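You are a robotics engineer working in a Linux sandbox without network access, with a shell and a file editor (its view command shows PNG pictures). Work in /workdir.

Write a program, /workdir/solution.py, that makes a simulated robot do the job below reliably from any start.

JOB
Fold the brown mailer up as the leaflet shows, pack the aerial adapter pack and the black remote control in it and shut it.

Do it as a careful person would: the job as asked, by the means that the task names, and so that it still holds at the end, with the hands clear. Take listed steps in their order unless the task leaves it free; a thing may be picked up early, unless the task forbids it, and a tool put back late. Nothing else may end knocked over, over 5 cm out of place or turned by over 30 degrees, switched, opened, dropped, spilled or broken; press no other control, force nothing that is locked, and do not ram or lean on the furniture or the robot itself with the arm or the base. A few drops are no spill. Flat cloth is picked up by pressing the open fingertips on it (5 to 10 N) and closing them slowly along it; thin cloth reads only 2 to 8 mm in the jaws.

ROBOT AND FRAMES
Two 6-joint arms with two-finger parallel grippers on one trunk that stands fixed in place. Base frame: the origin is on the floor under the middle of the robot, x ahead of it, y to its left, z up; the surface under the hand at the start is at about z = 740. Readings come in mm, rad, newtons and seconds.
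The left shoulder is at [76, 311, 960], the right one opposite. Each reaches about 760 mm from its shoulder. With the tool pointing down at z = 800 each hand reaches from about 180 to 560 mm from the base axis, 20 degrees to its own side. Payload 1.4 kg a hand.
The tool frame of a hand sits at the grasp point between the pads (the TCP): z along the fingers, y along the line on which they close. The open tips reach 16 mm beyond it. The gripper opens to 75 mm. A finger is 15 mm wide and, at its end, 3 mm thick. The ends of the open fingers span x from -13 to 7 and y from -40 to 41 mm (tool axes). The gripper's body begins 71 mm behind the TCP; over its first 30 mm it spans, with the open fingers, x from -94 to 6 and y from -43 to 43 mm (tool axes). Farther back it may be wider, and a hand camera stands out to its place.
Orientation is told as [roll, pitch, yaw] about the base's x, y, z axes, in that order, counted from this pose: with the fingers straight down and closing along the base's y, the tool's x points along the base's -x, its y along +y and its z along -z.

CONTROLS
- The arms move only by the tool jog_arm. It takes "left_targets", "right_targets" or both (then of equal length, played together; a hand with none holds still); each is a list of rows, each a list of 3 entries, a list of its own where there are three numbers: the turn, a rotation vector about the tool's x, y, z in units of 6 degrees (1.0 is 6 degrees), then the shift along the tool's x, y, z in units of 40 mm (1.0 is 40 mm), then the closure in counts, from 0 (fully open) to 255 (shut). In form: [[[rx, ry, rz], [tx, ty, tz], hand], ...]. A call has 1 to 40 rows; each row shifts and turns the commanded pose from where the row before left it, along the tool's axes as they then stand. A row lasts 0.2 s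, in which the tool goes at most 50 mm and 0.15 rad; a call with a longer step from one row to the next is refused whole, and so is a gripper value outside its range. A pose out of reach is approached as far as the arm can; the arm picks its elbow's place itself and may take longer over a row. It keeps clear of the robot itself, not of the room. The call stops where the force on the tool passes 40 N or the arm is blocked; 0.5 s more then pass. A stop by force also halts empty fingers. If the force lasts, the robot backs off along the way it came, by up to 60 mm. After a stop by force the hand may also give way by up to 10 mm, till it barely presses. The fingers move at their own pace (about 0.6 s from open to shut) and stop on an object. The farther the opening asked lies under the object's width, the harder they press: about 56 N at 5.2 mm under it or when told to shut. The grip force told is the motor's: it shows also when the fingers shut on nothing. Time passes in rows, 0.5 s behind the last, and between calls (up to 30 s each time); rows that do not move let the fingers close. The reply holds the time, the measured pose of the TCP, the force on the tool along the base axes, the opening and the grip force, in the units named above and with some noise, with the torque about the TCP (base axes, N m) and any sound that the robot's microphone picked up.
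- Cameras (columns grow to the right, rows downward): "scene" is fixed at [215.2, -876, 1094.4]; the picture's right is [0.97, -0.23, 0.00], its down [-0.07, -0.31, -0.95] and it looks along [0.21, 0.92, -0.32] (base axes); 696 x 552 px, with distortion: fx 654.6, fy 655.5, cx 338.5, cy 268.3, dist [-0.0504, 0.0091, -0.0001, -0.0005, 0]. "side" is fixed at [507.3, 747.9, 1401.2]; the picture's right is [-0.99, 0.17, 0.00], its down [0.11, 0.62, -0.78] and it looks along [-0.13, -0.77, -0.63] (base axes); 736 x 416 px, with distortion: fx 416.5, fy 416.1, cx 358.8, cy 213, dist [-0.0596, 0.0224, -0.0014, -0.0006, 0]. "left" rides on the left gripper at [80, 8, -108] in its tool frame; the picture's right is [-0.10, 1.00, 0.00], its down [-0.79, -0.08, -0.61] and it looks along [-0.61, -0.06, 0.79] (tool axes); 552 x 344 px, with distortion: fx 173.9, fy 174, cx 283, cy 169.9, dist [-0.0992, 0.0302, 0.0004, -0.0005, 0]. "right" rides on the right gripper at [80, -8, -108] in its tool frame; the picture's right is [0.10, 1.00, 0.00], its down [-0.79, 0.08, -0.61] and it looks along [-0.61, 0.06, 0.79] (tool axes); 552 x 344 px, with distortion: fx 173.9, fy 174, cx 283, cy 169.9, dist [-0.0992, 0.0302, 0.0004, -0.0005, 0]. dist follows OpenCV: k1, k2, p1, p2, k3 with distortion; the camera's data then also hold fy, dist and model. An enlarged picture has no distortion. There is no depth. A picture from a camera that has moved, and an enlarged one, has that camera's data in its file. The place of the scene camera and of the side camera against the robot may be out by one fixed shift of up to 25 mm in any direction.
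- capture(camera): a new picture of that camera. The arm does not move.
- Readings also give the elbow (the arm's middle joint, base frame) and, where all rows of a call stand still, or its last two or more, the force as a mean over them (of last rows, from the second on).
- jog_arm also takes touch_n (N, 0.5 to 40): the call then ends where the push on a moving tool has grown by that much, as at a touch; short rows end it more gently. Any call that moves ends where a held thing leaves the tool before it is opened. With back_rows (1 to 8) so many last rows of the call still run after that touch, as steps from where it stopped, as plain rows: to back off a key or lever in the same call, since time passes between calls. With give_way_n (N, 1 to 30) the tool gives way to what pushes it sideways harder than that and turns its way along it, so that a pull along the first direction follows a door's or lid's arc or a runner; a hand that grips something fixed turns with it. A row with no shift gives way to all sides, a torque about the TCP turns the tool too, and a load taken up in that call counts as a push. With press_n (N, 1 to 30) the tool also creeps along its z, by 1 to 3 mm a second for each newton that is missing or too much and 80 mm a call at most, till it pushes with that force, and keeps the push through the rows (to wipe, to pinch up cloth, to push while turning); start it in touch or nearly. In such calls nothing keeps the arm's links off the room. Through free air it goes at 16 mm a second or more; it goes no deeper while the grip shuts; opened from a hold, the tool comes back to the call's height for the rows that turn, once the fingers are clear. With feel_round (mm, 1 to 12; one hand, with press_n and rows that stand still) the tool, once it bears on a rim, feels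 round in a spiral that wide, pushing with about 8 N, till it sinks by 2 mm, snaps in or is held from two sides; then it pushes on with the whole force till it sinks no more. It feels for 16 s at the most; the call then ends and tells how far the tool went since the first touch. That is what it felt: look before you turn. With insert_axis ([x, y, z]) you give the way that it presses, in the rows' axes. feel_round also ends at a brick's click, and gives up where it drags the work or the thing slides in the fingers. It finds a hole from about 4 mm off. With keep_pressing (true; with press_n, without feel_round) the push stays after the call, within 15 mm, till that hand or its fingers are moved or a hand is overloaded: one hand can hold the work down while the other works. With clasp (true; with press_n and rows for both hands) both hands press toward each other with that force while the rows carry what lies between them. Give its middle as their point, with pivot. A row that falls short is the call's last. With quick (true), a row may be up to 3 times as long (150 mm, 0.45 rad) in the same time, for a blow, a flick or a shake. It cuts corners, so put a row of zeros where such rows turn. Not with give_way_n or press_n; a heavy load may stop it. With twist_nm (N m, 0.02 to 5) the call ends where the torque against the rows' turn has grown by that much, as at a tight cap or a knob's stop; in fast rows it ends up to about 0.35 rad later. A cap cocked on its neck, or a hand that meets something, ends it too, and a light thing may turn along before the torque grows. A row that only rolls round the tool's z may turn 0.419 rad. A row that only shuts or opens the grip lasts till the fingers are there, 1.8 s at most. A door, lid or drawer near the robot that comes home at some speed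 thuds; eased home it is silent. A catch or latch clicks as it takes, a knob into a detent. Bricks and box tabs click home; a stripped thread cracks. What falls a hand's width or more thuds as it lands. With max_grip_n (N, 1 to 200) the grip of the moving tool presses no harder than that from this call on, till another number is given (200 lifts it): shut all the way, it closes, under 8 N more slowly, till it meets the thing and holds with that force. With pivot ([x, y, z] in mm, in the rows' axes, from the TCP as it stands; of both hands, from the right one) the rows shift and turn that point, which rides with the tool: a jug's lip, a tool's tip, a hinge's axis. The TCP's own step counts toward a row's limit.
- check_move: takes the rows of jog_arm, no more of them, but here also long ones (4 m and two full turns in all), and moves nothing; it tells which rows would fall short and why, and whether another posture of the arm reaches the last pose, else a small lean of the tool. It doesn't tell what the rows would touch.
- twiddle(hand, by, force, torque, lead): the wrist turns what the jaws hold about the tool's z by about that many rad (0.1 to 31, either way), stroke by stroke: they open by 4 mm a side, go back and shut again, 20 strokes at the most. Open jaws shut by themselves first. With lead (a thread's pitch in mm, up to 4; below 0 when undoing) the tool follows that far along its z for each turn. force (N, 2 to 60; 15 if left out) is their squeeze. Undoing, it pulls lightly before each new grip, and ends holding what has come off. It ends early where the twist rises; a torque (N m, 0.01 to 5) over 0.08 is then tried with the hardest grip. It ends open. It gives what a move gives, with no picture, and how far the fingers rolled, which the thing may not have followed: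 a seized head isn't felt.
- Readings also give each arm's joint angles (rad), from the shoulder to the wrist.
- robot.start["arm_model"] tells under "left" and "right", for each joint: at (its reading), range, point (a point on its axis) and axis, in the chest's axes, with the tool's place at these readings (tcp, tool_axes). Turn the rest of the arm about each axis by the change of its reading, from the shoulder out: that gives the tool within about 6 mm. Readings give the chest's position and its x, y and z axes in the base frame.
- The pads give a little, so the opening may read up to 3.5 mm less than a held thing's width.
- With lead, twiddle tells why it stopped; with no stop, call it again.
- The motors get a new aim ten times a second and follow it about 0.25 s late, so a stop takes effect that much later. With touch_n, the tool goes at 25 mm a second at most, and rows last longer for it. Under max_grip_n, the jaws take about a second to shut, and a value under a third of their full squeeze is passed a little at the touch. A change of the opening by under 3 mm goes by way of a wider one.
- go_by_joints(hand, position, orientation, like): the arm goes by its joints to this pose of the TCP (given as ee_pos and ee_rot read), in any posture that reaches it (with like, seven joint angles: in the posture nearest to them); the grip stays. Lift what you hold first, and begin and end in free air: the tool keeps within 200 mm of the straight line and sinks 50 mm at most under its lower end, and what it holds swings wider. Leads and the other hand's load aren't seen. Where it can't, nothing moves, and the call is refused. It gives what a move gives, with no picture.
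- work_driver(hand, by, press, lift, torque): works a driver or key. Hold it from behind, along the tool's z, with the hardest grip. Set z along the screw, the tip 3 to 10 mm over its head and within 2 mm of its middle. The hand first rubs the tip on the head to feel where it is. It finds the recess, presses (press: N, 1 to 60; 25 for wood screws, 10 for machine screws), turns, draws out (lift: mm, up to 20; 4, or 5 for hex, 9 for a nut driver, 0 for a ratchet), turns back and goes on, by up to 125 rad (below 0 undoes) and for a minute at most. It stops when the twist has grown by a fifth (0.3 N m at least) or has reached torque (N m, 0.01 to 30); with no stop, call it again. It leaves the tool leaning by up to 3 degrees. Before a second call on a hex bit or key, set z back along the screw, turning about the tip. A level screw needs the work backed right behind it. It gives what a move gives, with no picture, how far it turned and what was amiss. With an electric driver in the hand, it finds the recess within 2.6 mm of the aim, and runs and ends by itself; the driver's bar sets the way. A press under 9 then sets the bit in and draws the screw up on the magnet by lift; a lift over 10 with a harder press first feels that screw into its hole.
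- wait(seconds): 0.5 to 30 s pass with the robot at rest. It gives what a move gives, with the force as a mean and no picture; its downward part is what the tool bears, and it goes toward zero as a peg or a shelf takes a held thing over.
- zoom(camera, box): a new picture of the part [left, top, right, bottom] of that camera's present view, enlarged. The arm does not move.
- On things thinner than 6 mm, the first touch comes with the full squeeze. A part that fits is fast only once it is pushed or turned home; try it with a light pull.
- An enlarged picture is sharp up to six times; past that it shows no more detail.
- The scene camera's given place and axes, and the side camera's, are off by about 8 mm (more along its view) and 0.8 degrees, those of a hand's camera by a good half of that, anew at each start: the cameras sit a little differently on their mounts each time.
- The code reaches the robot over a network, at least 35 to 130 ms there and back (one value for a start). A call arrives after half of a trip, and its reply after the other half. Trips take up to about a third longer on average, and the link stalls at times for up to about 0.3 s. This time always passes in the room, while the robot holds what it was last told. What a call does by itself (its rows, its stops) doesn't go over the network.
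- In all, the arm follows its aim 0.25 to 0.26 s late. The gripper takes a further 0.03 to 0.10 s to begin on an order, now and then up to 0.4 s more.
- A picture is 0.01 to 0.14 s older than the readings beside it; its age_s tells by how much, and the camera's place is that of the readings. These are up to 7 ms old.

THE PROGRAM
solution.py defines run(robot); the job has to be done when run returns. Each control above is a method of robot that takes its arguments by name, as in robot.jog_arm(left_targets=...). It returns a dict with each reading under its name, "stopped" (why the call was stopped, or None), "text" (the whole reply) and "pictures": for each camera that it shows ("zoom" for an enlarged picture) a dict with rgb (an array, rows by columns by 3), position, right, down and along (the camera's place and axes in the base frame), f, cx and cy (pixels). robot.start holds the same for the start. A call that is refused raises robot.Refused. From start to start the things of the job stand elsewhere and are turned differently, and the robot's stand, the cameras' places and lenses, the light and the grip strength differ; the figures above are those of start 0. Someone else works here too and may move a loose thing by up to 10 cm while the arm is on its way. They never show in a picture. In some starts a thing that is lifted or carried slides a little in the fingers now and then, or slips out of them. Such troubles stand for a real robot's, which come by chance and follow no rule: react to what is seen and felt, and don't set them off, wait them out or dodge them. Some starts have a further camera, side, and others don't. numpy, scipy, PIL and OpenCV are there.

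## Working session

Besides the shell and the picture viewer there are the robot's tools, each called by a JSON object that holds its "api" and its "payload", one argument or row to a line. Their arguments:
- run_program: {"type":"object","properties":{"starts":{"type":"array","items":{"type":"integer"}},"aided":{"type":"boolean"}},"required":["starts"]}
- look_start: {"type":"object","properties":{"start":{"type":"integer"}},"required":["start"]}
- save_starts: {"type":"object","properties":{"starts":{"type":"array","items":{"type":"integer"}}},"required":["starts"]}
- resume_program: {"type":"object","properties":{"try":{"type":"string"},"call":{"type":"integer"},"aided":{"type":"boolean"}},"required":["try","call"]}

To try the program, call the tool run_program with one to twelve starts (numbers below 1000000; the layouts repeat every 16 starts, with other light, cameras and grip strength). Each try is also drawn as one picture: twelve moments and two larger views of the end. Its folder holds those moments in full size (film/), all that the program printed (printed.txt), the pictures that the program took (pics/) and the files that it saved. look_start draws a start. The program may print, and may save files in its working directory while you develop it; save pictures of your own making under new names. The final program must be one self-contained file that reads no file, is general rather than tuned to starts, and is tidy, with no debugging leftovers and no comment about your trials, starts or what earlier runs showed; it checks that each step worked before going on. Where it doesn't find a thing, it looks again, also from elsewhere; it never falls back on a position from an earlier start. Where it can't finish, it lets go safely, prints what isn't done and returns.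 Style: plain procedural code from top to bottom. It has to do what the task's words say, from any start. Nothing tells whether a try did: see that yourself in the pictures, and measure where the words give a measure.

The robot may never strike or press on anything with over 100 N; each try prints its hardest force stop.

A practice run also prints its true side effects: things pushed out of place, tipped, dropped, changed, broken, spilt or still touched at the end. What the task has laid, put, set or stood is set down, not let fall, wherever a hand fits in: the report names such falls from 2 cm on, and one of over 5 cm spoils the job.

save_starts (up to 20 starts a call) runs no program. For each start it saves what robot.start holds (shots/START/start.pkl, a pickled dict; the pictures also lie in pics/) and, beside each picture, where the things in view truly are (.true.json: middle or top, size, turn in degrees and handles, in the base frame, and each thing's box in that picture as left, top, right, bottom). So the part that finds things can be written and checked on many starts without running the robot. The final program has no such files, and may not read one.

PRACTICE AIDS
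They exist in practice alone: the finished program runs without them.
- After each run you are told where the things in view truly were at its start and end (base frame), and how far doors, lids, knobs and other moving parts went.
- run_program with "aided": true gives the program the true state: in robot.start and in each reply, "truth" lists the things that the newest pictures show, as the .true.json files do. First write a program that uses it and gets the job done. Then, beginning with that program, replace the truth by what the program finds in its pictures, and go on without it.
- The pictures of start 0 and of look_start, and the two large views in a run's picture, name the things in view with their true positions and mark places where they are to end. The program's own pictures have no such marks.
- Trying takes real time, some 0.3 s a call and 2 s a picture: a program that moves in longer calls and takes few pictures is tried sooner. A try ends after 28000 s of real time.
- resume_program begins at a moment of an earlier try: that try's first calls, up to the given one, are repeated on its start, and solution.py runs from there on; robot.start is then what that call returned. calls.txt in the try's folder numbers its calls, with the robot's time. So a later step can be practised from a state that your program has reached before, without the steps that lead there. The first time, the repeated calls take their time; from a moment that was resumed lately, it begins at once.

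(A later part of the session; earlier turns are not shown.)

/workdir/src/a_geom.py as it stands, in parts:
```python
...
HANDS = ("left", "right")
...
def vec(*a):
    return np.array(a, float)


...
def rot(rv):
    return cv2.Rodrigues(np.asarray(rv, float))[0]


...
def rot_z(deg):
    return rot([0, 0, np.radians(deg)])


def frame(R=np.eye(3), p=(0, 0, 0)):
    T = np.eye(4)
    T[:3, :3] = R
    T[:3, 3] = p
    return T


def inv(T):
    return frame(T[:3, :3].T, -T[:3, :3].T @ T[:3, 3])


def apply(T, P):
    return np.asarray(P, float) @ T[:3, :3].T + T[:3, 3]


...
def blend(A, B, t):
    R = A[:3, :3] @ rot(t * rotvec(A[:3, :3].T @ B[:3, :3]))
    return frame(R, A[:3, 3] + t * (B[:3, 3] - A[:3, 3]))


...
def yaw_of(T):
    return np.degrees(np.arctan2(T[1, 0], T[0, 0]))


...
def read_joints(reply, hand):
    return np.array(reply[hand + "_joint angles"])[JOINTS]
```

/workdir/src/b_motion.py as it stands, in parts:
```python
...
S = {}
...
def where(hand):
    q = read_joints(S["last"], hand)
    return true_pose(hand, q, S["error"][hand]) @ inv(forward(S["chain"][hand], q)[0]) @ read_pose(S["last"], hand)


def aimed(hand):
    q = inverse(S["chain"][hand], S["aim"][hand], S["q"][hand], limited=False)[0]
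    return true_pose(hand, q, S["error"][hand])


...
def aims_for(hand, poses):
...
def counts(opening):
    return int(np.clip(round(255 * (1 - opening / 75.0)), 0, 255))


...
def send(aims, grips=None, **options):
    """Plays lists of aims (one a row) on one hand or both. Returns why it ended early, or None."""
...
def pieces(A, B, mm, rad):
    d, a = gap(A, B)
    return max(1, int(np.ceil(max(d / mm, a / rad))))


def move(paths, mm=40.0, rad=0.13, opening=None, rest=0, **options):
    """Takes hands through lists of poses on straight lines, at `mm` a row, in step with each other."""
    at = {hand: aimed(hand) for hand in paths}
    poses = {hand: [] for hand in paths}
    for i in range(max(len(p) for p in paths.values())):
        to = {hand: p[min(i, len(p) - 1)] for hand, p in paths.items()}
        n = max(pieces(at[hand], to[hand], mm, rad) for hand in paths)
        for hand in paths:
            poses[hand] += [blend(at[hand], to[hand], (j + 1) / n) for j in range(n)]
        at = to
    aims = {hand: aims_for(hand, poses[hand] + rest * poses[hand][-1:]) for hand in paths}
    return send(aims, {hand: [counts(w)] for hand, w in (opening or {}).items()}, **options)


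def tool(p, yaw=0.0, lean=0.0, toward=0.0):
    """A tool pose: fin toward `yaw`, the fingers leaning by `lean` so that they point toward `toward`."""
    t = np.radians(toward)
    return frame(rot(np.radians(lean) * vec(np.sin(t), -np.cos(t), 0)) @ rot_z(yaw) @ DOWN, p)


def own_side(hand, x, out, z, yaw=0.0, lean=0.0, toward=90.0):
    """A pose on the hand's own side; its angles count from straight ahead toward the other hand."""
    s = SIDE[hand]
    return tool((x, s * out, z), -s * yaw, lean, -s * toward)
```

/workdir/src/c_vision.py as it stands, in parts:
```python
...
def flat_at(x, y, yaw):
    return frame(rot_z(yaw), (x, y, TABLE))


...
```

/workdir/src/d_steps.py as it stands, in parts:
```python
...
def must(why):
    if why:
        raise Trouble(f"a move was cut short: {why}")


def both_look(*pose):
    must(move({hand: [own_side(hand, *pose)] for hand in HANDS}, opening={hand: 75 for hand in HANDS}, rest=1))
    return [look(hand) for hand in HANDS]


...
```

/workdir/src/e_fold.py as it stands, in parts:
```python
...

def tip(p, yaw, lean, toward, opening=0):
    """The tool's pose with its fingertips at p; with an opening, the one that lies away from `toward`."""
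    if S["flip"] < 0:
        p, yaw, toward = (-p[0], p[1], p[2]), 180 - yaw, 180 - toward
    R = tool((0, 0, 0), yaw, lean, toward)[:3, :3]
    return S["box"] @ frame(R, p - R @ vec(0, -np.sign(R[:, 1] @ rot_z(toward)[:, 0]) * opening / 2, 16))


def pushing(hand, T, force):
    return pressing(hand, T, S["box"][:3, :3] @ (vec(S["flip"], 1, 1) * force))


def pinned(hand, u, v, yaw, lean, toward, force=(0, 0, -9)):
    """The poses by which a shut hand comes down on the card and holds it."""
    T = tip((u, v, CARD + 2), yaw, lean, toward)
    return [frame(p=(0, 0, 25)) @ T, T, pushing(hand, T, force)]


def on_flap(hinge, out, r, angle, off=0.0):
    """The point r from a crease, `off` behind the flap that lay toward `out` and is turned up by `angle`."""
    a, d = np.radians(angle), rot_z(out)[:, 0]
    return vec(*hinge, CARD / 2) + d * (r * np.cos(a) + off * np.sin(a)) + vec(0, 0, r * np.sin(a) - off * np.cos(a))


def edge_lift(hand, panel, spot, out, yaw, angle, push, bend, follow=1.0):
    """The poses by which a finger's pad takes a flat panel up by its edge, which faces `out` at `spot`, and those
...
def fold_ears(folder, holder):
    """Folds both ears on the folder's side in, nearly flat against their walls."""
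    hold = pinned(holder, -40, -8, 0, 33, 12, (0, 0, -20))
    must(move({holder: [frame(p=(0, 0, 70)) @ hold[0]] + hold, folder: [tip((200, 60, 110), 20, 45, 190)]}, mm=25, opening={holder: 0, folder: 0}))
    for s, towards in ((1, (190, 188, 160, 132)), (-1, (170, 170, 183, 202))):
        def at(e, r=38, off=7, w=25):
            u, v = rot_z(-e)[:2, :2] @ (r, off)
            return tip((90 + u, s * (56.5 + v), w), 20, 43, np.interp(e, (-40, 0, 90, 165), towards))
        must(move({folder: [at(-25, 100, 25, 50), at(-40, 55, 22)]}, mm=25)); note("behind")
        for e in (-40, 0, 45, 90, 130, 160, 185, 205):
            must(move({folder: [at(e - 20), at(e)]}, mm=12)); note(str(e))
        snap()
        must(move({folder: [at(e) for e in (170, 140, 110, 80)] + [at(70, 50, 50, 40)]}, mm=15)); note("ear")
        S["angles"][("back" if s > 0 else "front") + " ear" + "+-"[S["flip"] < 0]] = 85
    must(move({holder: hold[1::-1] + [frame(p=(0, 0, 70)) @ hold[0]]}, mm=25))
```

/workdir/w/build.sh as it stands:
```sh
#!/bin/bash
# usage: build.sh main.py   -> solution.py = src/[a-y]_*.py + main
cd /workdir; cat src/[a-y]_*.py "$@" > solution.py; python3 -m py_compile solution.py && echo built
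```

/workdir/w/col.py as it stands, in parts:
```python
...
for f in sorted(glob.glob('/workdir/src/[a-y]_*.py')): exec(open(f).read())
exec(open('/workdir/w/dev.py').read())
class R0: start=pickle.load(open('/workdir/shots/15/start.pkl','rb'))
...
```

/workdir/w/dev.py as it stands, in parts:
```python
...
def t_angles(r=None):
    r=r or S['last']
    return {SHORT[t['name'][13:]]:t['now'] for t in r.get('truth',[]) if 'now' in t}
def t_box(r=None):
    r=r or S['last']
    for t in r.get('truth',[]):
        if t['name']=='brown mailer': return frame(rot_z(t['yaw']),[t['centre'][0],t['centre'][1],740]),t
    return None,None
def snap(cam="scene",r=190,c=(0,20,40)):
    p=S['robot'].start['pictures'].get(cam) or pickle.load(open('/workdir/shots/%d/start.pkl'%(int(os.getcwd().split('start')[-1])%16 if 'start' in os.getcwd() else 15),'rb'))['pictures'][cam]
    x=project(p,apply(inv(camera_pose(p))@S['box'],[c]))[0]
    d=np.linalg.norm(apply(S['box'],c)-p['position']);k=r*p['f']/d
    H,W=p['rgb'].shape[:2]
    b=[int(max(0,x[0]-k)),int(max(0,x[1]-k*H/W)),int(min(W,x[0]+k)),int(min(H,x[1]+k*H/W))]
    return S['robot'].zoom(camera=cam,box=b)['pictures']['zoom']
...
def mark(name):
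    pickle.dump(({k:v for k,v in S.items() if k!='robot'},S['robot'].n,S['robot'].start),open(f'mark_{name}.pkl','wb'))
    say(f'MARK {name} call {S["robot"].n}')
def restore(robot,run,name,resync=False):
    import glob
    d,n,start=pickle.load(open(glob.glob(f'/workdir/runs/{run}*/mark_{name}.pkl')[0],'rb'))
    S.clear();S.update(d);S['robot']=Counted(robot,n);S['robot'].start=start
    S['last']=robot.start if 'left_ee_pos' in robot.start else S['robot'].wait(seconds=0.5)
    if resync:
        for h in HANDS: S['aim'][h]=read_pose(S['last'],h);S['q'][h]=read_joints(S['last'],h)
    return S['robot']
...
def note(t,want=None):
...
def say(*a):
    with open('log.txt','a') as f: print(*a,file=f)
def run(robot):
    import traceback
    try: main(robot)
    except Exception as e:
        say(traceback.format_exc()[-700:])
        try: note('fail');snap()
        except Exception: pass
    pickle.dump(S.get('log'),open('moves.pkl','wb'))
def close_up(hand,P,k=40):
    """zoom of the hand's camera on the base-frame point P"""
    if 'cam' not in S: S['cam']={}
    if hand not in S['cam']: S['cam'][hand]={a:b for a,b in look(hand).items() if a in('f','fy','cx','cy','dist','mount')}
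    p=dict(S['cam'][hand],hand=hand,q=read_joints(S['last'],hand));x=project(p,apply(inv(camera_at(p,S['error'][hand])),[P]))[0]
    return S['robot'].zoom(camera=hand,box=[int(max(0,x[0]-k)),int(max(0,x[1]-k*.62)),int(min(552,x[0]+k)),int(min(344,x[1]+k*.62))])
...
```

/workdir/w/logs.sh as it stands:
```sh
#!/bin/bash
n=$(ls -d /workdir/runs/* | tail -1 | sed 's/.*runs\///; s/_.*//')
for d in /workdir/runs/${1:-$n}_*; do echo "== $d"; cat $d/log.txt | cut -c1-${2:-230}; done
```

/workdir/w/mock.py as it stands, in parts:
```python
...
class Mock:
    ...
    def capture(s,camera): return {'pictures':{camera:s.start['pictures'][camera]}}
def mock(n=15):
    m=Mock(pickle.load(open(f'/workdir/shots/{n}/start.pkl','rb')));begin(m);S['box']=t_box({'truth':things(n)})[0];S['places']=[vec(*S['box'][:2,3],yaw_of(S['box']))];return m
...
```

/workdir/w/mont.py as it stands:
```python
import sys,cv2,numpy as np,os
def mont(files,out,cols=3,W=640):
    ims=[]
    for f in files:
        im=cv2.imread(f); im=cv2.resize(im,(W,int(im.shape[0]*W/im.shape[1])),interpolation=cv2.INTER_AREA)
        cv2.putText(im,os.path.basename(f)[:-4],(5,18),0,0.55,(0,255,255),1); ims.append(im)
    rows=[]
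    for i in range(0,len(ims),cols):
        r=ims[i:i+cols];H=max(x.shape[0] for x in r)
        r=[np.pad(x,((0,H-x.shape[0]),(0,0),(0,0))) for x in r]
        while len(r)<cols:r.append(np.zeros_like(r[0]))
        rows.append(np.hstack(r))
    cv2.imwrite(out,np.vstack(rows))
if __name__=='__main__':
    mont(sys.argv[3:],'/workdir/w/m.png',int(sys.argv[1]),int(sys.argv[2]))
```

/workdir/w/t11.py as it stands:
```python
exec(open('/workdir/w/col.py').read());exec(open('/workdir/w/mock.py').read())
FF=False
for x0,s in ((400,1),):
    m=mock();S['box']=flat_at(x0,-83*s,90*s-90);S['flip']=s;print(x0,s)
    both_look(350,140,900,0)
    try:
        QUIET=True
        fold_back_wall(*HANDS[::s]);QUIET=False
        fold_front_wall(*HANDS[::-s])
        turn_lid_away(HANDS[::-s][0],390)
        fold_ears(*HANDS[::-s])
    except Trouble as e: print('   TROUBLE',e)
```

{"api": "resume_program", "payload": {
  "try": "018_start15",
  "call": 52,
  "aided": true
}}

```text
start 15: the program ran to its end; ended at 229 s after 62 calls; force stops 0; side effects: none; picture: runs/045_start15/film.png
truly, at the start (base frame, mm): brown mailer middle [297.0, -20.0, 741.0], turned -88.0 degrees; aerial adapter pack middle [283.0, -416.0, 750.0], turned 65.0 degrees; brown mailer inside top [301.0, -20.0, 743.0], turned -88.0 degrees; black remote control middle [354.0, 287.0, 749.0], turned -84.0 degrees; brown mailer right inner wall middle [306.0, -214.0, 741.0], turned to 0.0 degrees (shut 90.0, open 0.0); brown mailer right wall top middle [304.0, -179.0, 741.0], turned to 0.0 degrees (shut 90.0, open 0.0); brown mailer right outer wall middle [303.0, -145.0, 741.0], turned to -0.0 degrees (shut 90.0, open 0.0); brown mailer left outer wall middle [292.0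, 105.0, 741.0], turned to -0.0 degrees (shut 90.0, open 0.0); brown mailer left wall top middle [290.0, 140.0, 741.0], turned to 0.0 degrees (shut 90.0, open 0.0); brown mailer right back ear middle [389.0, -131.0, 741.0], turned to 0.0 degrees (shut 90.0, open 0.0); brown mailer left back ear middle [379.0, 99.0, 741.0], turned to 0.0 degrees (shut 90.0, open 0.0); brown mailer left inner wall middle [289.0, 174.0, 741.0], turned to 0.0 degrees (shut 90.0, open 0.0); brown mailer right front ear middle [216.0, -138.0, 741.0], turned to -0.0 degrees (shut 90.0, open 0.0); brown mailer left front ear middle [206.0, 91.0, 741.0], turned to -0.0 degrees (shut 90.0, open 0.0); brown mailer back wall middle [385.0, -16.0, 741.0], turned to -0.0 degrees (shut 90.0, open 0.0); brown mailer left lid wing middle [467.0, 93.0, 741.0], turned to 0.0 degrees (shut 90.0, open 0.0)
truly, at the end (base frame, mm): brown mailer middle [393.0, -7.0, 741.0], turned -89.0 degrees; aerial adapter pack middle [283.0, -416.0, 750.0], turned 65.0 degrees; brown mailer inside top [397.0, -7.0, 743.0], turned -89.0 degrees; black remote control middle [354.0, 287.0, 749.0], turned -84.0 degrees; brown mailer right wall top middle [394.0, -167.0, 742.0], turned to 0.0 degrees (shut 90.0, open 0.0); brown mailer right inner wall middle [394.0, -201.0, 742.0], turned to 0.0 degrees (shut 90.0, open 0.0); brown mailer right outer wall middle [394.0, -132.0, 742.0], turned to 0.0 degrees (shut 90.0, open 0.0); brown mailer right front ear middle [355.0, -97.0, 776.0], turned to 90.1 degrees (shut 90.0, open 0.0); brown mailer right back ear middle [432.0, -96.0, 776.0], turned to 90.7 degrees (shut 90.0, open 0.0); brown mailer lid middle [477.0, -6.0, 856.0], turned to -2.5 degrees (shut 90.0,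 open 0.0); brown mailer left lid wing middle [475.0, 99.0, 857.0], turned to 0.7 degrees (shut 90.0, open 0.0); brown mailer front wall middle [329.0, -8.0, 772.0], turned to 77.5 degrees (shut 90.0, open 0.0); brown mailer back wall middle [456.0, -7.0, 772.0], turned to 77.7 degrees (shut 90.0, open 0.0); brown mailer left front ear middle [318.0, 104.0, 769.0], turned to -26.5 degrees (shut 90.0, open 0.0); brown mailer left back ear middle [465.0, 106.0, 769.0], turned to -26.8 degrees (shut 90.0, open 0.0); brown mailer left outer wall middle [391.0, 118.0, 742.0], turned to 0.1 degrees (shut 90.0, open 0.0)
truly, parts that move: brown mailer right inner wall turns from 90 (shut) to 0 (open) degrees: 0 at the start, 0 to 0 on the way, 0 at the end; brown mailer right wall top turns from 90 (shut) to 0 (open) degrees: 0 at the start, 0 to 0 on the way, 0 at the end; brown mailer right outer wall turns from 90 (shut) to 0 (open) degrees: -0 at the start, -0.1 to 0.3 on the way, 0 at the end; brown mailer left outer wall turns from 90 (shut) to 0 (open) degrees: -0 at the start, -0 to 0.6 on the way, 0.1 at the end; brown mailer left wall top turns from 90 (shut) to 0 (open) degrees: 0 at the start, 0 to 0 on the way, -0 at the end; brown mailer right back ear turns from 90 (shut) to 0 (open) degrees: 0 at the start, -70.1 to 172 on the way, 90.7 at the end; brown mailer left back ear turns from 90 (shut) to 0 (open) degrees: 0 at the start, -70.1 to 0.2 on the way, -26.8 at the end; brown mailer left inner wall turns from 90 (shut) to 0 (open) degrees: 0 at the start, 0 to 0 on the way, -0 at the end
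```

```bash
cd /workdir; w/logs.sh | cut -c1-200 | sed 's/backE/bE/g; s/frontE/fE/g'; tail -1 $(ls -d runs/* | tail -1)/calls.txt; cd $(ls -d runs/* | tail -1); python3 /workdir/w/mont.py 2 600 $(ls pics/*zoom.png | tail -4)
```

```text
== /workdir/runs/045_start15
push t=95 L[-83 183  3]F[-6 10 5]w63 R[-55 87 -3]F[1 -3 25]w0 off1,0,-0,z1,t0 
up t=98 L[-84 170 42]F[-5 12 4]w63 R[-55 87 -3]F[0 -1 24]w0 off1,0,-0,z1,t0 lid=32 wing-=8
held t=106 L[2 306 13]F[-1 -1 0]w0 R[-12 -30  0]F[0 -1 24]w0 off0,0,-0,z0,t0 lid=7
under t=111 L[7 107 69]F[0 4 2]w0 R[-13 -29  0]F[-1 -1 23]w0 off0,0,-0,z0,t0 back=46 lid=21
over t=117 L[-1 9 17]F[1 3 25]w0 R[-13 -29  0]F[0 -2 22]w0 off0,0,-0,z0,t0 back=159 bE+=-70 bE-=-70 lid=-21
back t=124 L[1 132 60]F[-1 0 0]w0 R[-1 -97 80]F[0 0 -2]w0 off0,0,-0,z0,t0 back=84 bE+=-36 bE-=-36
MARK back call 32
over t=128 L[0 17 206]F[1 0 1]w0 R[37 -168  63]F[0 1 0]w0 off0,0,-0,z0,t0 back=84 bE+=-36 bE-=-36
tilt t=131 L[1 148 183]F[2 -2 1]w0 R[38 -168  63]F[0 0 0]w0 off0,7,-1,z11,t4 back=69 bE+=-30 bE-=-30 lid=-3
held t=142 L[-52 18  3]F[0 2 28]w0 R[40 -115  10]F[-1 0 -2]w0 off1,0,-0,z0,t0 back=82 bE+=-28 bE-=-27 front=13 lid=-3
over t=147 L[-52 20  2]F[0 1 29]w0 R[40 -12 20]F[0 -4 23]w0 off2,5,3,z0,t0 back=81 bE+=-28 bE-=-27 front=150 fE+=-39 fE-=-39 lid=-3
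front t=151 L[-52 20  2]F[0 0 28]w0 R[35 -134  61]F[-1 1 -2]w0 off2,5,3,z0,t0 back=81 bE+=-28 bE-=-27 front=81 fE+=-27 fE-=-27 lid=-3
away t=157 L[-118 356 206]F[-1 -1 -1]w0 R[35 -168  72]F[0 0 0]w0 off2,5,3,z0,t0 back=81 bE+=-28 front=81 fE+=-27 fE-=-27 lid=-3
MARK front call 41
above t=160 L[-101 357 206]F[1 -1 1]w0 R[1 -57 89]F[-2 0 -1]w55 off0,0,0,z0,t0 back=81 bE+=-28 bE-=-27 front=81 fE+=-27 fE-=-27 lid=-3
pinch t=162 L[-101 357 206]F[0 -1 0]w0 R[3 -55 38]F[2 0 2]w2 off1,1,0,z1,t0 back=78 bE+=-28 bE-=-27 front=90 fE+=-27 fE-=-27
carried t=166 L[-313 153 206]F[0 0 0]w0 R[3 -55 39]F[-1 0 0]w2 off3,1,1,z1,t0 back=78 bE+=-33 bE-=-27 front=90 fE+=-27 fE-=-27
up t=168 L[-313 153 206]F[1 0 0]w0 R[2 -56 87]F[1 0 0]w44 off1,5,2,z1,t0 back=78 bE+=-30 bE-=-27 front=81 fE+=-27 fE-=-27
rolled t=174 L[-313 153 206]F[1 0 1]w0 R[83 -162 106]F[-1 0 0]w44 off1,5,2,z1,t0 back=78 bE+=-30 bE-=-27 front=81 fE+=-27 fE-=-27
above t=176 L[-313 153 206]F[-1 -1 0]w0 R[0 -56 86]F[0 -3 0]w55 off1,5,2,z1,t0 back=78 bE+=-30 bE-=-27 front=81 fE+=-27 fE-=-27
pinch t=178 L[-313 153 206]F[0 0 0]w0 R[0 -51 35]F[-1 1 0]w2 off3,6,1,z1,t0 back=78 bE+=-30 bE-=-27 front=89 fE+=-27 fE-=-27
carried t=181 L[-298 -55 206]F[0 -1 0]w0 R[1 -51 39]F[3 -1 1]w2 off6,7,1,z3,t2 back=78 bE+=-31 bE-=-27 front=87 fE+=-27 fE-=-27
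up t=183 L[-298 -55 206]F[1 1 -1]w0 R[1 -54 86]F[-2 2 0]w45 off6,7,0,z1,t0 back=78 bE+=-31 bE-=-27 front=81 fE+=-27 fE-=-27
turned t=188 L[-298 -55 206]F[1 0 0]w0 R[219 -43 127]F[1 -1 -1]w45 off6,7,0,z1,t0 back=78 bE+=-31 front=81 fE+=-27
MARK turned call 58
behind t=196 L[-49 -16 -1]F[0 -2 26]w0 R[119 110 24]F[0 -4 2]w0 off0,0,0,z0,t0 back=80 bE+=-31 bE-=-27 front=81 fE-=-27
-40 t=197 L[-49 -16 -1]F[-2 0 26]w0 R[112 88 28]F[0 2 0]w0 off0,0,0,z0,t0 back=80 bE+=-22 bE-=-27 front=81 fE-=-27
0 t=199 L[-49 -16 -1]F[-1 -1 25]w0 R[126 67 29]F[2 3 -1]w0 off0,0,0,z0,t0 back=80 bE+=5 bE-=-27 front=81 fE-=-27
45 t=200 L[-49 -16 -1]F[-1 0 26]w0 R[124 42 28]F[0 2 -2]w0 off0,0,0,z0,t0 back=84 bE+=35 bE-=-27 front=81 fE+=-27 fE-=-27
90 t=202 L[-49 -16 -1]F[-1 -2 26]w0 R[100 23 26]F[1 2 -2]w0 off0,0,0,z0,t0 back=84 bE+=80 bE-=-27 front=81 fE+=-27 fE-=-27
130 t=203 L[-49 -16 -1]F[-2 -1 27]w0 R[73 24 24]F[0 1 1]w0 off0,0,0,z0,t0 back=80 bE+=119 bE-=-27 front=81 fE+=-27 fE-=-27
160 t=204 L[-49 -16 -1]F[-1 0 26]w0 R[60 36 24]F[2 0 0]w0 off0,0,0,z0,t0 back=78 bE+=143 bE-=-27 front=81 fE+=-27 fE-=-27
185 t=206 L[-49 -16 -1]F[-1 0 25]w0 R[55 47 23]F[2 -2 -1]w0 off0,0,0,z0,t0 back=78 bE+=162 bE-=-27 front=81 fE+=-27 fE-=-27
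205 t=207 L[-49 -16 -1]F[-1 -1 26]w0 R[51 52 21]F[0 -4 1]w0 off0,0,1,z0,t0 back=78 bE+=172 bE-=-27 front=81 fE+=-27 fE-=-27
ear t=210 L[-49 -16 -1]F[-1 -2 25]w0 R[153 29 43]F[0 2 -2]w0 off0,0,1,z0,t0 back=78 bE+=91 bE-=-27 front=81 fE+=-27 fE-=-27
behind t=212 L[-49 -16 -1]F[-1 0 26]w0 R[116 -105  31]F[0 0 1]w0 off0,0,1,z0,t0 back=78 bE-=-27 front=81 fE+=-27 fE-=-27
-40 t=214 L[-48 -16 -1]F[-1 -1 26]w0 R[113 -84 29]F[-1 0 0]w0 off0,0,1,z0,t0 back=78 bE+=91 bE-=-27 front=82 fE+=-13 fE-=-27
0 t=215 L[-48 -16 -1]F[-1 -2 26]w0 R[127 -63 28]F[-1 -3 1]w0 off0,0,1,z0,t0 back=78 bE+=91 bE-=-27 front=82 fE+=5 fE-=-27
45 t=216 L[-48 -16 -1]F[-1 0 26]w0 R[124 -38 28]F[0 -4 1]w0 off0,0,1,z0,t0 back=78 bE+=91 bE-=-27 front=87 fE+=35 fE-=-27
90 t=218 L[-48 -16 -1]F[-1 -1 27]w0 R[99 -16 29]F[1 0 0]w0 off0,0,1,z0,t0 back=78 bE+=91 bE-=-27 front=85 fE+=82 fE-=-27
130 t=219 L[-48 -16 -1]F[-1 -1 25]w0 R[74 -18 29]F[2 -2 1]w0 off0,0,1,z0,t0 back=78 bE+=91 bE-=-27 front=79 fE+=115 fE-=-27
160 t=220 L[-48 -16 -1]F[0 -1 26]w0 R[58 -31 29]F[0 -2 2]w0 off0,0,1,z0,t0 back=78 bE+=91 bE-=-27 front=78 fE+=139 fE-=-27
185 t=222 L[-48 -16 -1]F[-2 0 26]w0 R[53 -45 25]F[0 0 -1]w0 off0,0,1,z0,t0 back=78 bE+=91 bE-=-27 front=78 fE+=161 fE-=-27
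205 t=223 L[-48 -16 -1]F[-1 -2 26]w0 R[53 -54 25]F[0 2 -1]w0 off0,0,1,z0,t0 back=78 bE+=91 bE-=-27 front=77 fE+=172 fE-=-27
ear t=226 L[-48 -16 -1]F[-1 -1 25]w0 R[153 -26 41]F[0 0 0]w0 off0,0,1,z0,t0 back=78 bE+=91 bE-=-27 front=78 fE+=90 fE-=-27
ears t=229 L[-40 -6 98]F[0 0 -1]w0 R[153 -25 41]F[0 0 0]w0 off0,1,1,z0,t0 back=78 bE+=91 bE-=-27 front=78 fE+=90 fE-=-26
114 228.7 s zoom
```

```bash
cd /workdir
python3 - <<'E'
s=open('/workdir/src/b_motion.py').read()
a=s.index("def move(");b=s.index("def tool(")
s=s[:a]+'''def move(paths, mm=40.0, rad=0.13, opening=None, rest=0, **options):
    """Takes hands through lists of poses on straight lines, at `mm` a row, in step with each other.
    An opening is one number, or one for each pose."""
    at = {hand: aimed(hand) for hand in paths}
    poses, grips = {hand: [] for hand in paths}, {hand: [] for hand in opening or {}}
    for i in range(max(len(p) for p in paths.values())):
        to = {hand: p[min(i, len(p) - 1)] for hand, p in paths.items()}
        n = max(pieces(at[hand], to[hand], mm, rad) for hand in paths)
        for hand in paths:
            poses[hand] += [blend(at[hand], to[hand], (j + 1) / n) for j in range(n)]
        for hand in grips:
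            grips[hand] += n * [counts(opening[hand] if np.isscalar(opening[hand]) else opening[hand][i])]
        at = to
    return send({hand: aims_for(hand, poses[hand] + rest * poses[hand][-1:]) for hand in paths}, grips, **options)


'''+s[b:]
open('/workdir/src/b_motion.py','w').write(s)
s=open('/workdir/src/e_fold.py').read()
a=s.index("def tip(");b=s.index("def pushing")
s=s[:a]+'''def tip(p, yaw, lean, toward, opening=0, pitch=0):
    """The tool's pose with its fingertips at p; with an opening, the one that lies away from `toward`.
    A pitch turns it about the line of the jaws, so that the fin rises."""
    if S["flip"] < 0:
        p, yaw, toward = (-p[0], p[1], p[2]), 180 - yaw, 180 - toward
    R = tool((0, 0, 0), yaw, lean, toward)[:3, :3] @ rot((0, -np.radians(pitch), 0))
    return S["box"] @ frame(R, p - R @ vec(0, -np.sign(R[:, 1] @ rot_z(toward)[:, 0]) * opening / 2, 16))


'''+s[b:]
a=s.index("        for e in (-40, 0, 45");b=s.index("        S[\"angles\"][(\"back\" if")
s=s[:a]+'''        path = [at(e) for e in range(-40, 206, 20)] + [at(e) for e in (170, 140, 110, 80)] + [at(70, 50, 50, 40)]
        must(move({folder: path}, mm=14)); note("ear")
'''+s[b:]
s+='''

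def roll_side(folder, holder):
    """Stands a side wall up and rolls its inner half over the ears till its tabs sit in the floor's slots."""
    hold = pinned(holder, -38, -30, 90, 16, 40, (-2, 0, -22))
    lift, leave = edge_lift(folder, "outer+", (223.5, 0), 0, 90, 40, 7, 1.5, 0.5)
    high = frame(p=(0, 0, 70))
    must(move({holder: [high @ hold[0]] + hold, folder: [high @ lift[0]] + lift[:1]}, mm=25, opening={holder: 0, folder: 62})); note("held")
    must(move({folder: lift[:5]}, mm=10)); note("push")
    must(move({folder: lift[5:]}, mm=10)); note("lifted")
    must(move({folder: leave + [tip((255, 0, 85), 90, 10, 180)]}, mm=25))
    must(move({folder: [tip((260, 0, 40), 90, 50, 180), tip((245, 0, 11), 90, 56, 180), tip((205, 0, 11), 90, 56, 180)]}, mm=20, opening={folder: 0})); note("under")

    def up(a, r, lean):
        return tip(on_flap((93.3, -0.35 * a), 0, r, a, 4), 90, lean, 180, 0, a / 9)
    must(move({folder: [up(a, r, lean) for a, r, lean in ((18, 105, 60), (35, 100, 65), (55, 95, 65), (72, 90, 62), (85, 88, 60))]}, mm=15)); note("stands")
    snap()
    for u, w, lean, opening in ((137, 24, 60, 75), (115, 24, 60, 75), (95, 24, 60, 75), (94, 28, 45, 72), (94, 30, 30, 64), (94, 30, 15, 52), (94, 28, 0, 40), (94, 28, 0, 28), (94, 28, 0, 18), (90, 28, 0, 0)):
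        must(move({folder: [tip((u, -32, w), 90, lean, 180, opening, 10)]}, mm=12, opening={folder: opening})); note(f"roll {u} {lean} {opening}")
        if opening in (64, 40, 0): snap()
    must(move({folder: [tip((90, -32, 28), 90, 0, 180, 0, 10)]}, opening={folder: 30})); note("open")
    must(move({folder: [tip((90, -32, 95), 90, 0, 180, 0, 10), tip((190, -32, 110), 90, 10, 180)], holder: hold[1::-1] + [high @ hold[0]]}, mm=25)); note("rolled")
'''
open('/workdir/src/e_fold.py','w').write(s)
s=open('/workdir/w/dev.py').read()
s=s.replace("""    pickle.dump(S.get('log'),open('moves.pkl','wb'))""","""    S['log']=[]
    mark('end')""")
open('/workdir/w/dev.py','w').write(s)
E
cat > w/e15.py <<'E'
def main(robot):
    robot=restore(robot,'045','turned');L,R=HANDS
    for aims,_ in pickle.load(open('/workdir/runs/045_start15/moves.pkl','rb')):
        for h,a in aims.items(): S['aim'][h]=a[-1]
    for h in HANDS: S['q'][h]=read_joints(S['last'],h)
    S['robot'].n=114;S['log']=[]
    S['flip']=-1
    move({R:[own_side(R,340,220,880)]})
    fold_ears(L,R);mark('ears');robot.capture(camera='side')
    S['flip']=1
    roll_side(R,L);snap()
E
cat > w/t14.py <<'E'
exec(open('/workdir/w/col.py').read());exec(open('/workdir/w/mock.py').read())
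FF=False
m=mock();S['box']=flat_at(390,0,-90);S['flip']=1;L,R=HANDS
both_look(340,220,880);m.worst={};m.near={}
S['angles']={'back':84,'front':84,**{a+' ear'+b:90 for a in('front','back') for b in '+-'},'outer-':90,'top-':90,'inner-':90}
roll_side(R,L)
E
python3 w/t14.py | sed 's/ r\.\(tip\|fin\)\/\(outer\|inner\|top\)+=-\?[0-9]*//g'; w/build.sh w/dev.py w/e15.py
```

```text
   held t=5 l.body/inner-=17 l.body/outer-=17 l.fin/inner-=8 l.fin/top-=8
   push t=7 r.arm/wing+=16 r.body/wing+=16
   lifted t=10 r.arm/tuck=-6 r.body/wing+=1 r.cyl/wing+=17 r.fin/wing+=-1
   under t=15 r.arm/tuck=9 r.body/wing+=3 r.fin/wing+=0
   roll 95 60 75 t=21 r.tip/front ear+=3
   roll 94 45 72 t=22 r.tip/front ear+=1
   roll 94 30 64 t=23 r.tip/front ear+=1
   roll 94 15 52 t=24 r.tip/front ear+=-1
   roll 94 0 40 t=25 r.fin/front ear+=3 r.tip/front ear+=-1
   roll 94 0 28 t=26 r.fin/front ear+=4 r.tip/front ear+=4
   roll 94 0 18 t=27 r.fin/front ear+=4 r.tip/front ear+=4
   roll 90 0 0 t=28 r.fin/front ear+=-1 r.tip/front ear+=-1
   rolled t=31 l.body/inner-=17 l.body/outer-=17 l.fin/inner-=8 l.fin/top-=8
built
```

```bash
cd /workdir && sed -i 's/(223.5, 0), 0, 90, 40, 7, 1.5, 0.5)/(225, -33), 0, 90, 36, 7, 1.5, 0.2)/; s/tip((255, 0, 85)/tip((255, -33, 85)/' src/e_fold.py && python3 w/t14.py | sed 's/ r\.\(tip\|fin\)\/\(outer\|inner\|top\)+=-\?[0-9]*//g' | head -4; w/build.sh w/dev.py w/e15.py
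cat > w/l.sh <<'E'
#!/bin/bash
# newest run's log (from line $1), montage of the last $2 zooms
cd /workdir; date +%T; w/logs.sh | tail -n +${1:-1} | cut -c1-260 | sed 's/backE/bE/g; s/frontE/fE/g; s/outer/o/g; s/inner/i/g; s/\[ */[/g; s/  */ /g'; d=$(ls -d runs/* | tail -1); tail -1 $d/calls.txt; cd $d
[ -n "$2" ] && python3 /workdir/w/mont.py ${3:-2} ${4:-600} $(ls pics/*zoom.png | tail -$2)
E
chmod +x w/l.sh
```

```text
   held t=5 l.body/inner-=17 l.body/outer-=17 l.fin/inner-=8 l.fin/top-=8
   push t=7
   lifted t=10 r.body/wing+=13
   under t=15
built
```

{"api": "resume_program", "payload": {
  "try": "045_start15",
  "call": 114,
  "aided": true
}}

```text
start 15: the program ran to its end; ended at 294 s after 31 calls; force stops 0; side effects: none; picture: runs/046_start15/film.png
truly, at the start (base frame, mm): brown mailer middle [297.0, -20.0, 741.0], turned -88.0 degrees; aerial adapter pack middle [283.0, -416.0, 750.0], turned 65.0 degrees; brown mailer inside top [301.0, -20.0, 743.0], turned -88.0 degrees; black remote control middle [354.0, 287.0, 749.0], turned -84.0 degrees; brown mailer right inner wall middle [306.0, -214.0, 741.0], turned to 0.0 degrees (shut 90.0, open 0.0); brown mailer right wall top middle [304.0, -179.0, 741.0], turned to 0.0 degrees (shut 90.0, open 0.0); brown mailer right outer wall middle [303.0, -145.0, 741.0], turned to -0.0 degrees (shut 90.0, open 0.0); brown mailer left outer wall middle [292.0, 105.0, 741.0], turned to -0.0 degrees (shut 90.0, open 0.0); brown mailer left wall top middle [290.0, 140.0, 741.0], turned to 0.0 degrees (shut 90.0, open 0.0); brown mailer right back ear middle [389.0, -131.0, 741.0], turned to 0.0 degrees (shut 90.0, open 0.0); brown mailer left back ear middle [379.0,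 99.0, 741.0], turned to 0.0 degrees (shut 90.0, open 0.0); brown mailer left inner wall middle [289.0, 174.0, 741.0], turned to 0.0 degrees (shut 90.0, open 0.0); brown mailer right front ear middle [216.0, -138.0, 741.0], turned to -0.0 degrees (shut 90.0, open 0.0); brown mailer left front ear middle [206.0, 91.0, 741.0], turned to -0.0 degrees (shut 90.0, open 0.0); brown mailer back wall middle [385.0, -16.0, 741.0], turned to -0.0 degrees (shut 90.0, open 0.0); brown mailer left lid wing middle [467.0, 93.0, 741.0], turned to 0.0 degrees (shut 90.0, open 0.0)
truly, at the end (base frame, mm): brown mailer middle [394.0, -6.0, 741.0], turned -91.0 degrees; aerial adapter pack middle [283.0, -416.0, 750.0], turned 65.0 degrees; brown mailer inside top [398.0, -6.0, 743.0], turned -91.0 degrees; black remote control middle [354.0, 287.0, 749.0], turned -84.0 degrees; brown mailer left front ear middle [352.0, 86.0, 778.0], turned to 84.9 degrees (shut 90.0, open 0.0); brown mailer front wall middle [327.0, -5.0, 771.0], turned to 71.5 degrees (shut 90.0, open 0.0); brown mailer left back ear middle [440.0, 86.0, 779.0], turned to 84.0 degrees (shut 90.0, open 0.0); brown mailer right inner wall middle [391.0, -200.0, 743.0], turned to 0.3 degrees (shut 90.0, open 0.0); brown mailer right wall top middle [392.0, -166.0, 742.0], turned to 1.8 degrees (shut 90.0, open 0.0); brown mailer back wall middle [462.0, -7.0, 771.0], turned to 67.5 degrees (shut 90.0, open 0.0); brown mailer right front ear middle [350.0, -96.0, 778.0], turned to 89.2 degrees (shut 90.0, open 0.0); brown mailer left outer wall middle [395.0, 119.0, 742.0], turned to 0.1 degrees (shut 90.0, open 0.0); brown mailer lid middle [497.0, -7.0, 850.0], turned to -2.1 degrees (shut 90.0, open 0.0); brown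 mailer right outer wall middle [392.0, -131.0, 742.0], turned to 0.0 degrees (shut 90.0, open 0.0); brown mailer left lid wing middle [498.0, 98.0, 850.0], turned to 0.7 degrees (shut 90.0, open 0.0); brown mailer right back ear middle [437.0, -97.0, 779.0], turned to 90.0 degrees (shut 90.0, open 0.0)
truly, parts that move: brown mailer right inner wall turns from 90 (shut) to 0 (open) degrees: 0 at the start, 0 to 0.3 on the way, 0.3 at the end; brown mailer right wall top turns from 90 (shut) to 0 (open) degrees: 0 at the start, 0 to 1.8 on the way, 1.8 at the end; brown mailer right outer wall turns from 90 (shut) to 0 (open) degrees: -0 at the start, -0 to 0.3 on the way, 0 at the end; brown mailer left outer wall turns from 90 (shut) to 0 (open) degrees: -0 at the start, -0 to 0.6 on the way, 0.1 at the end; brown mailer left wall top turns from 90 (shut) to 0 (open) degrees: 0 at the start, 0 to 0 on the way, -0 at the end; brown mailer right back ear turns from 90 (shut) to 0 (open) degrees: 0 at the start, -64.9 to 172 on the way, 90 at the end; brown mailer left back ear turns from 90 (shut) to 0 (open) degrees: 0 at the start, -64.9 to 84.1 on the way, 84 at the end; brown mailer left inner wall turns from 90 (shut) to 0 (open) degrees: 0 at the start, 0 to 0 on the way, -0 at the end
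```

```bash
cd /workdir && w/l.sh 1 4
```

```text
23:38:23
== /workdir/runs/046_start15
behind t=241 L[-116 111 24]F[0 -2 0]w0 R[52 -17 1]F[-3 4 22]w0 off-2,0,1,z1,t0 back=78 bE+=90 bE-=-27 front=71 fE+=81
ear t=248 L[-152 29 41]F[1 0 0]w0 R[52 -16 1]F[0 2 24]w0 off-1,1,0,z0,t0 back=68 bE+=90 bE-=84 front=72 fE+=81 fE-=-17
behind t=251 L[-119 -109 26]F[-1 -1 2]w0 R[52 -17 1]F[-3 2 23]w0 off-1,1,0,z0,t0 back=68 bE+=90 front=72 fE+=81 fE-=-17
ear t=257 L[-153 -26 37]F[0 0 0]w0 R[53 -16 1]F[0 2 22]w0 off0,2,-1,z0,t0 back=68 bE+=90 bE-=84 front=72 fE+=80 fE-=85
MARK ears call 121
held t=264 L[-49 -36 0]F[3 1 25]w0 R[207 -30 29]F[0 0 1]w62 off0,2,-1,z0,t0 back=68 bE+=90 bE-=84 front=72 fE+=80 fE-=85
push t=267 L[-49 -36 0]F[2 1 26]w0 R[191 -31 3]F[7 -1 1]w62 off0,2,-1,z0,t0 back=68 bE+=90 bE-=84 front=72 fE+=80 fE-=85
lifted t=270 L[-49 -36 0]F[2 1 26]w0 R[125 -24 80]F[1 -1 -1]w62 off-1,2,-1,z0,t0 back=68 bE+=90 bE-=84 front=72 fE+=80 fE-=85
under t=275 L[-49 -36 0]F[3 0 24]w0 R[206 0 9]F[0 0 0]w0 off-1,2,-1,z0,t0 back=68 bE+=90 bE-=84 front=72 fE+=80 fE-=85
stands t=278 L[-49 -36 0]F[2 1 25]w0 R[105 -31 92]F[0 0 0]w0 off-1,2,-1,z0,t0 back=68 bE+=90 bE-=84 front=72 fE+=80 fE-=85
roll 137 60 75 t=279 L[-49 -36 0]F[1 1 25]w0 R[119 -30 59]F[0 0 0]w75 off-1,2,-1,z0,t0 back=68 bE+=90 bE-=84 front=72 fE+=80 fE-=85
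roll 115 60 75 t=280 L[-49 -36 0]F[2 1 24]w0 R[96 -31 59]F[1 1 0]w75 off-1,2,-1,z0,t0 back=68 bE+=90 bE-=84 front=72 fE+=80 fE-=85
roll 95 60 75 t=281 L[-49 -36 0]F[2 1 25]w0 R[75 -31 61]F[0 -1 1]w75 off-1,2,-1,z0,t0 back=68 bE+=90 bE-=84 front=72 fE+=80 fE-=85
roll 94 45 72 t=282 L[-49 -36 0]F[2 0 24]w0 R[69 -32 55]F[0 0 -2]w72 off-1,2,-1,z0,t0 back=68 bE+=90 bE-=84 front=72 fE+=81 fE-=85
roll 94 30 64 t=283 L[-49 -36 0]F[2 1 26]w0 R[67 -32 47]F[1 -1 -2]w64 off-1,2,-1,z0,t0 back=68 bE+=90 bE-=84 front=72 fE+=83 fE-=85
roll 94 15 52 t=285 L[-49 -36 0]F[2 0 24]w0 R[69 -30 41]F[1 -1 0]w52 off-1,2,-1,z0,t0 back=68 bE+=90 bE-=84 front=72 fE+=85 fE-=85
roll 94 0 40 t=286 L[-49 -36 0]F[1 1 25]w0 R[74 -31 33]F[2 -1 0]w40 off-1,2,-1,z0,t0 back=68 bE+=90 bE-=84 front=72 fE+=87 fE-=85
roll 94 0 28 t=287 L[-49 -36 0]F[1 1 25]w0 R[80 -31 31]F[-1 0 -1]w28 off-1,2,-1,z0,t0 back=68 bE+=90 bE-=84 front=72 fE+=89 fE-=85
roll 94 0 18 t=289 L[-49 -36 0]F[2 1 25]w0 R[85 -30 30]F[0 1 0]w18 off-1,2,-1,z0,t0 back=68 bE+=90 bE-=84 front=72 fE+=89 fE-=85
roll 90 0 0 t=289 L[-49 -36 0]F[2 1 26]w0 R[87 -30 30]F[-1 0 0]w2 off-1,2,-1,z0,t0 back=68 bE+=90 bE-=84 front=72 fE+=91 fE-=85
open t=291 L[-49 -36 0]F[2 0 25]w0 R[88 -30 30]F[-1 2 0]w30 off-1,2,-1,z0,t0 back=68 bE+=90 bE-=84 front=72 fE+=89 fE-=85
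rolled t=294 L[-37 -30 98]F[0 -1 -2]w0 R[190 -28 114]F[0 0 0]w30 off-1,2,-1,z0,t0 back=68 bE+=90 bE-=84 front=72 fE+=89 fE-=85
MARK end call 145
145 294.0 s zoom
```

```bash
cd /workdir && cat >> w/dev.py <<'E'
def brief(t,names,hand=None):
    r=S['last'];B=S['box'];a=t_angles();o=t+' '+' '.join(f"{n}={a.get(n,np.nan):.0f}" for n in names)
    if r['stopped']:o+=' STOP '+str(r['stopped'])[:60]
    for k,v in r.items():
        if 'out of reach' in k or 'sound' in k or 'hear' in k: o+=f' [{k[:25]}: {v}]'
    for h in ([hand] if hand else HANDS):
        o+=f" {h[0].upper()}{np.round(apply(inv(B)@where(h),(0,0,16))).astype(int)}F{np.round(np.array(r[h+'_wrist_force'])@B[:3,:3]).astype(int)}w{r[h+'_width']:.0f}"
    b,t=t_box()
    if t: D=inv(B)@b;o+=f" off{D[0,3]:.0f},{D[1,3]:.0f},{yaw_of(D):.0f},t{t.get('tilt')}"
    say(o)
E
cat > w/e16.py <<'E'
def main(robot):
    robot=restore(robot,'046','ears');L,R=HANDS;folder,holder=R,L
    S['flip']=1;robot.capture(camera='side');N=['outer+','top+','inner+']
    hold = pinned(holder, -38, -30, 90, 16, 40, (-2, 0, -22))
    high = frame(p=(0, 0, 70));first=True
    for spot,H,follow in (((225,-33),7,0.2),((223.5,-3),7,1),((223.5,-3),11,1)):
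        lift, leave = edge_lift(folder, "outer+", spot, 0, 90, 24, H, 1.5, follow)
        if first: must(move({holder: [high @ hold[0]] + hold, folder: [high @ lift[0]] + lift[:1]}, mm=25, opening={holder: 0, folder: 62}))
        first=False
        must(move({folder: lift[:5]}, mm=10)); brief(f"push {spot} {H}",N,R)
        for i in (6,7,8,9,10,11,12):
            must(move({folder: lift[i-(i==6):i+1]}, mm=10)); brief(str(i),N,R)
            if i==8: close_up(R,apply(S['box'],(*spot,5)),50)
            if t_angles()['outer+']+t_angles()['top+']<4 and i>=10: break
        must(move({folder: leave+[tip((255,0,70),90,5,180,62)]}, mm=20));brief('left',N,R)
        if t_angles()['outer+']>3: break
E
w/build.sh w/dev.py w/e16.py
```

```text
built
```

{"api": "resume_program", "payload": {
  "try": "046_start15",
  "call": 121,
  "aided": true
}}

```text
start 15: the program ran to its end; ended at 300 s after 32 calls; force stops 0; side effects: kit box is still touched; picture: runs/047_start15/film.png
truly, at the start (base frame, mm): brown mailer middle [297.0, -20.0, 741.0], turned -88.0 degrees; aerial adapter pack middle [283.0, -416.0, 750.0], turned 65.0 degrees; brown mailer inside top [301.0, -20.0, 743.0], turned -88.0 degrees; black remote control middle [354.0, 287.0, 749.0], turned -84.0 degrees; brown mailer right inner wall middle [306.0, -214.0, 741.0], turned to 0.0 degrees (shut 90.0, open 0.0); brown mailer right wall top middle [304.0, -179.0, 741.0], turned to 0.0 degrees (shut 90.0, open 0.0); brown mailer right outer wall middle [303.0, -145.0, 741.0], turned to -0.0 degrees (shut 90.0, open 0.0); brown mailer left outer wall middle [292.0, 105.0, 741.0], turned to -0.0 degrees (shut 90.0, open 0.0); brown mailer left wall top middle [290.0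, 140.0, 741.0], turned to 0.0 degrees (shut 90.0, open 0.0); brown mailer right back ear middle [389.0, -131.0, 741.0], turned to 0.0 degrees (shut 90.0, open 0.0); brown mailer left back ear middle [379.0, 99.0, 741.0], turned to 0.0 degrees (shut 90.0, open 0.0); brown mailer left inner wall middle [289.0, 174.0, 741.0], turned to 0.0 degrees (shut 90.0, open 0.0); brown mailer right front ear middle [216.0, -138.0, 741.0], turned to -0.0 degrees (shut 90.0, open 0.0); brown mailer left front ear middle [206.0, 91.0, 741.0], turned to -0.0 degrees (shut 90.0, open 0.0); brown mailer back wall middle [385.0, -16.0, 741.0], turned to -0.0 degrees (shut 90.0, open 0.0); brown mailer left lid wing middle [467.0, 93.0, 741.0], turned to 0.0 degrees (shut 90.0, open 0.0)
truly, at the end (base frame, mm): brown mailer middle [394.0, -5.0, 741.0], turned -90.0 degrees; aerial adapter pack middle [283.0, -416.0, 750.0], turned 65.0 degrees; brown mailer inside top [398.0, -5.0, 743.0], turned -90.0 degrees; black remote control middle [354.0, 287.0, 749.0], turned -84.0 degrees; brown mailer left front ear middle [352.0, 87.0, 778.0], turned to 85.1 degrees (shut 90.0, open 0.0); brown mailer front wall middle [328.0, -5.0, 771.0], turned to 71.8 degrees (shut 90.0, open 0.0); brown mailer right inner wall middle [393.0, -190.0, 777.0], turned to 8.5 degrees (shut 90.0, open 0.0); brown mailer left outer wall middle [394.0, 120.0, 742.0], turned to 0.1 degrees (shut 90.0, open 0.0); brown mailer left back ear middle [439.0, 87.0, 779.0], turned to 84.4 degrees (shut 90.0, open 0.0); brown mailer right wall top middle [393.0, -163.0, 756.0], turned to 19.2 degrees (shut 90.0, open 0.0); brown mailer back wall middle [462.0, -5.0, 771.0], turned to 67.6 degrees (shut 90.0, open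 0.0); brown mailer left wall top middle [394.0, 155.0, 742.0], turned to -0.0 degrees (shut 90.0, open 0.0); brown mailer right outer wall middle [393.0, -130.0, 748.0], turned to 11.4 degrees (shut 90.0, open 0.0); brown mailer right front ear middle [351.0, -99.0, 778.0], turned to 80.3 degrees (shut 90.0, open 0.0); brown mailer right back ear middle [438.0, -95.0, 779.0], turned to 90.1 degrees (shut 90.0, open 0.0); brown mailer left inner wall middle [395.0, 189.0, 742.0], turned to -0.0 degrees (shut 90.0, open 0.0)
truly, parts that move: brown mailer right inner wall turns from 90 (shut) to 0 (open) degrees: 0 at the start, 0 to 23.4 on the way, 8.5 at the end; brown mailer right wall top turns from 90 (shut) to 0 (open) degrees: 0 at the start, 0 to 41.4 on the way, 19.2 at the end; brown mailer right outer wall turns from 90 (shut) to 0 (open) degrees: -0 at the start, -0 to 32 on the way, 11.4 at the end; brown mailer left outer wall turns from 90 (shut) to 0 (open) degrees: -0 at the start, -0 to 0.1 on the way, 0.1 at the end; brown mailer left wall top turns from 90 (shut) to 0 (open) degrees: 0 at the start, 0 to 0 on the way, -0 at the end; brown mailer right back ear turns from 90 (shut) to 0 (open) degrees: 0 at the start, 0 to 104 on the way, 90.1 at the end; brown mailer left back ear turns from 90 (shut) to 0 (open) degrees: 0 at the start, -26.9 to 84.5 on the way, 84.4 at the end; brown mailer left inner wall turns from 90 (shut) to 0 (open) degrees: 0 at the start, 0 to 0 on the way, -0 at the end
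```

```bash
cd /workdir && w/l.sh 1 2
```

```text
23:42:03
== /workdir/runs/047_start15
push (225, -33) 7 o+=0 top+=-0 i+=-0 R[190 -30 3]F[6 -2 3]w62 off0,2,-1,t0
6 o+=2 top+=1 i+=1 R[190 -30 12]F[6 0 0]w62 off-1,2,-1,t0
7 o+=2 top+=4 i+=4 R[189 -30 19]F[5 0 -2]w62 off-1,2,-1,t0
8 o+=2 top+=7 i+=7 R[187 -30 25]F[6 1 0]w62 off-1,2,-1,t0
9 o+=1 top+=12 i+=12 R[184 -30 31]F[7 0 1]w62 off-1,2,-1,t0
10 o+=1 top+=17 i+=17 R[179 -30 41]F[6 1 1]w62 off-1,2,-1,t0
11 o+=0 top+=1 i+=1 R[148 -25 54]F[1 -1 -1]w62 off-1,2,-1,t0
left o+=0 top+=1 i+=1 R[223 2 76]F[-1 -1 -1]w62 off-1,2,-1,t0
push (223.5, -3) 7 o+=-0 top+=1 i+=1 R[187 -1 3]F[5 1 3]w62 off-1,2,-1,t0
6 o+=-0 top+=6 i+=5 R[186 0 12]F[6 2 0]w63 off-1,2,-1,t0
7 o+=-0 top+=9 i+=9 R[184 -1 19]F[8 -2 1]w63 off-1,2,-1,t0
8 o+=0 top+=13 i+=12 R[181 0 26]F[6 1 0]w62 off-1,2,-1,t0
9 o+=1 top+=17 i+=16 R[177 0 33]F[6 -3 1]w62 off-1,2,-1,t0
10 o+=0 top+=25 i+=22 R[170 0 41]F[5 -2 3]w62 off-1,2,0,t0
11 o+=-0 top+=33 i+=23 R[162 1 47]F[6 -4 2]w62 off-1,2,0,t0
12 o+=0 top+=41 i+=23 R[154 1 51]F[2 1 1]w62 off-1,2,0,t0
left o+=0 top+=16 i+=8 R[225 0 74]F[0 0 -1]w62 off-1,2,0,t0
push (223.5, -3) 11 o+=-0 top+=12 i+=6 R[184 0 3]F[10 2 4]w63 off-1,2,0,t0
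6 o+=6 top+=36 i+=19 R[146 4 24]F[2 -2 1]w62 off-2,2,0,t0
7 o+=11 top+=38 i+=20 R[133 8 29]F[1 2 0]w62 off-2,2,0,t0
8 o+=14 top+=39 i+=20 R[130 8 31]F[1 2 -1]w62 off-2,2,0,t0
9 o+=19 top+=39 i+=20 R[126 9 35]F[1 -2 1]w62 off-2,2,0,t0
10 o+=23 top+=39 i+=20 R[123 10 38]F[2 -4 0]w62 off-2,2,0,t0
11 o+=27 top+=40 i+=20 R[120 11 40]F[3 -5 0]w62 off-2,2,0,t0
12 o+=32 top+=40 i+=20 R[116 12 43]F[3 -3 1]w62 off-2,2,0,t0
left o+=11 top+=19 i+=8 R[221 0 74]F[-1 0 -1]w62 off-2,2,0,t0
MARK end call 153
153 299.5 s jog_arm
```

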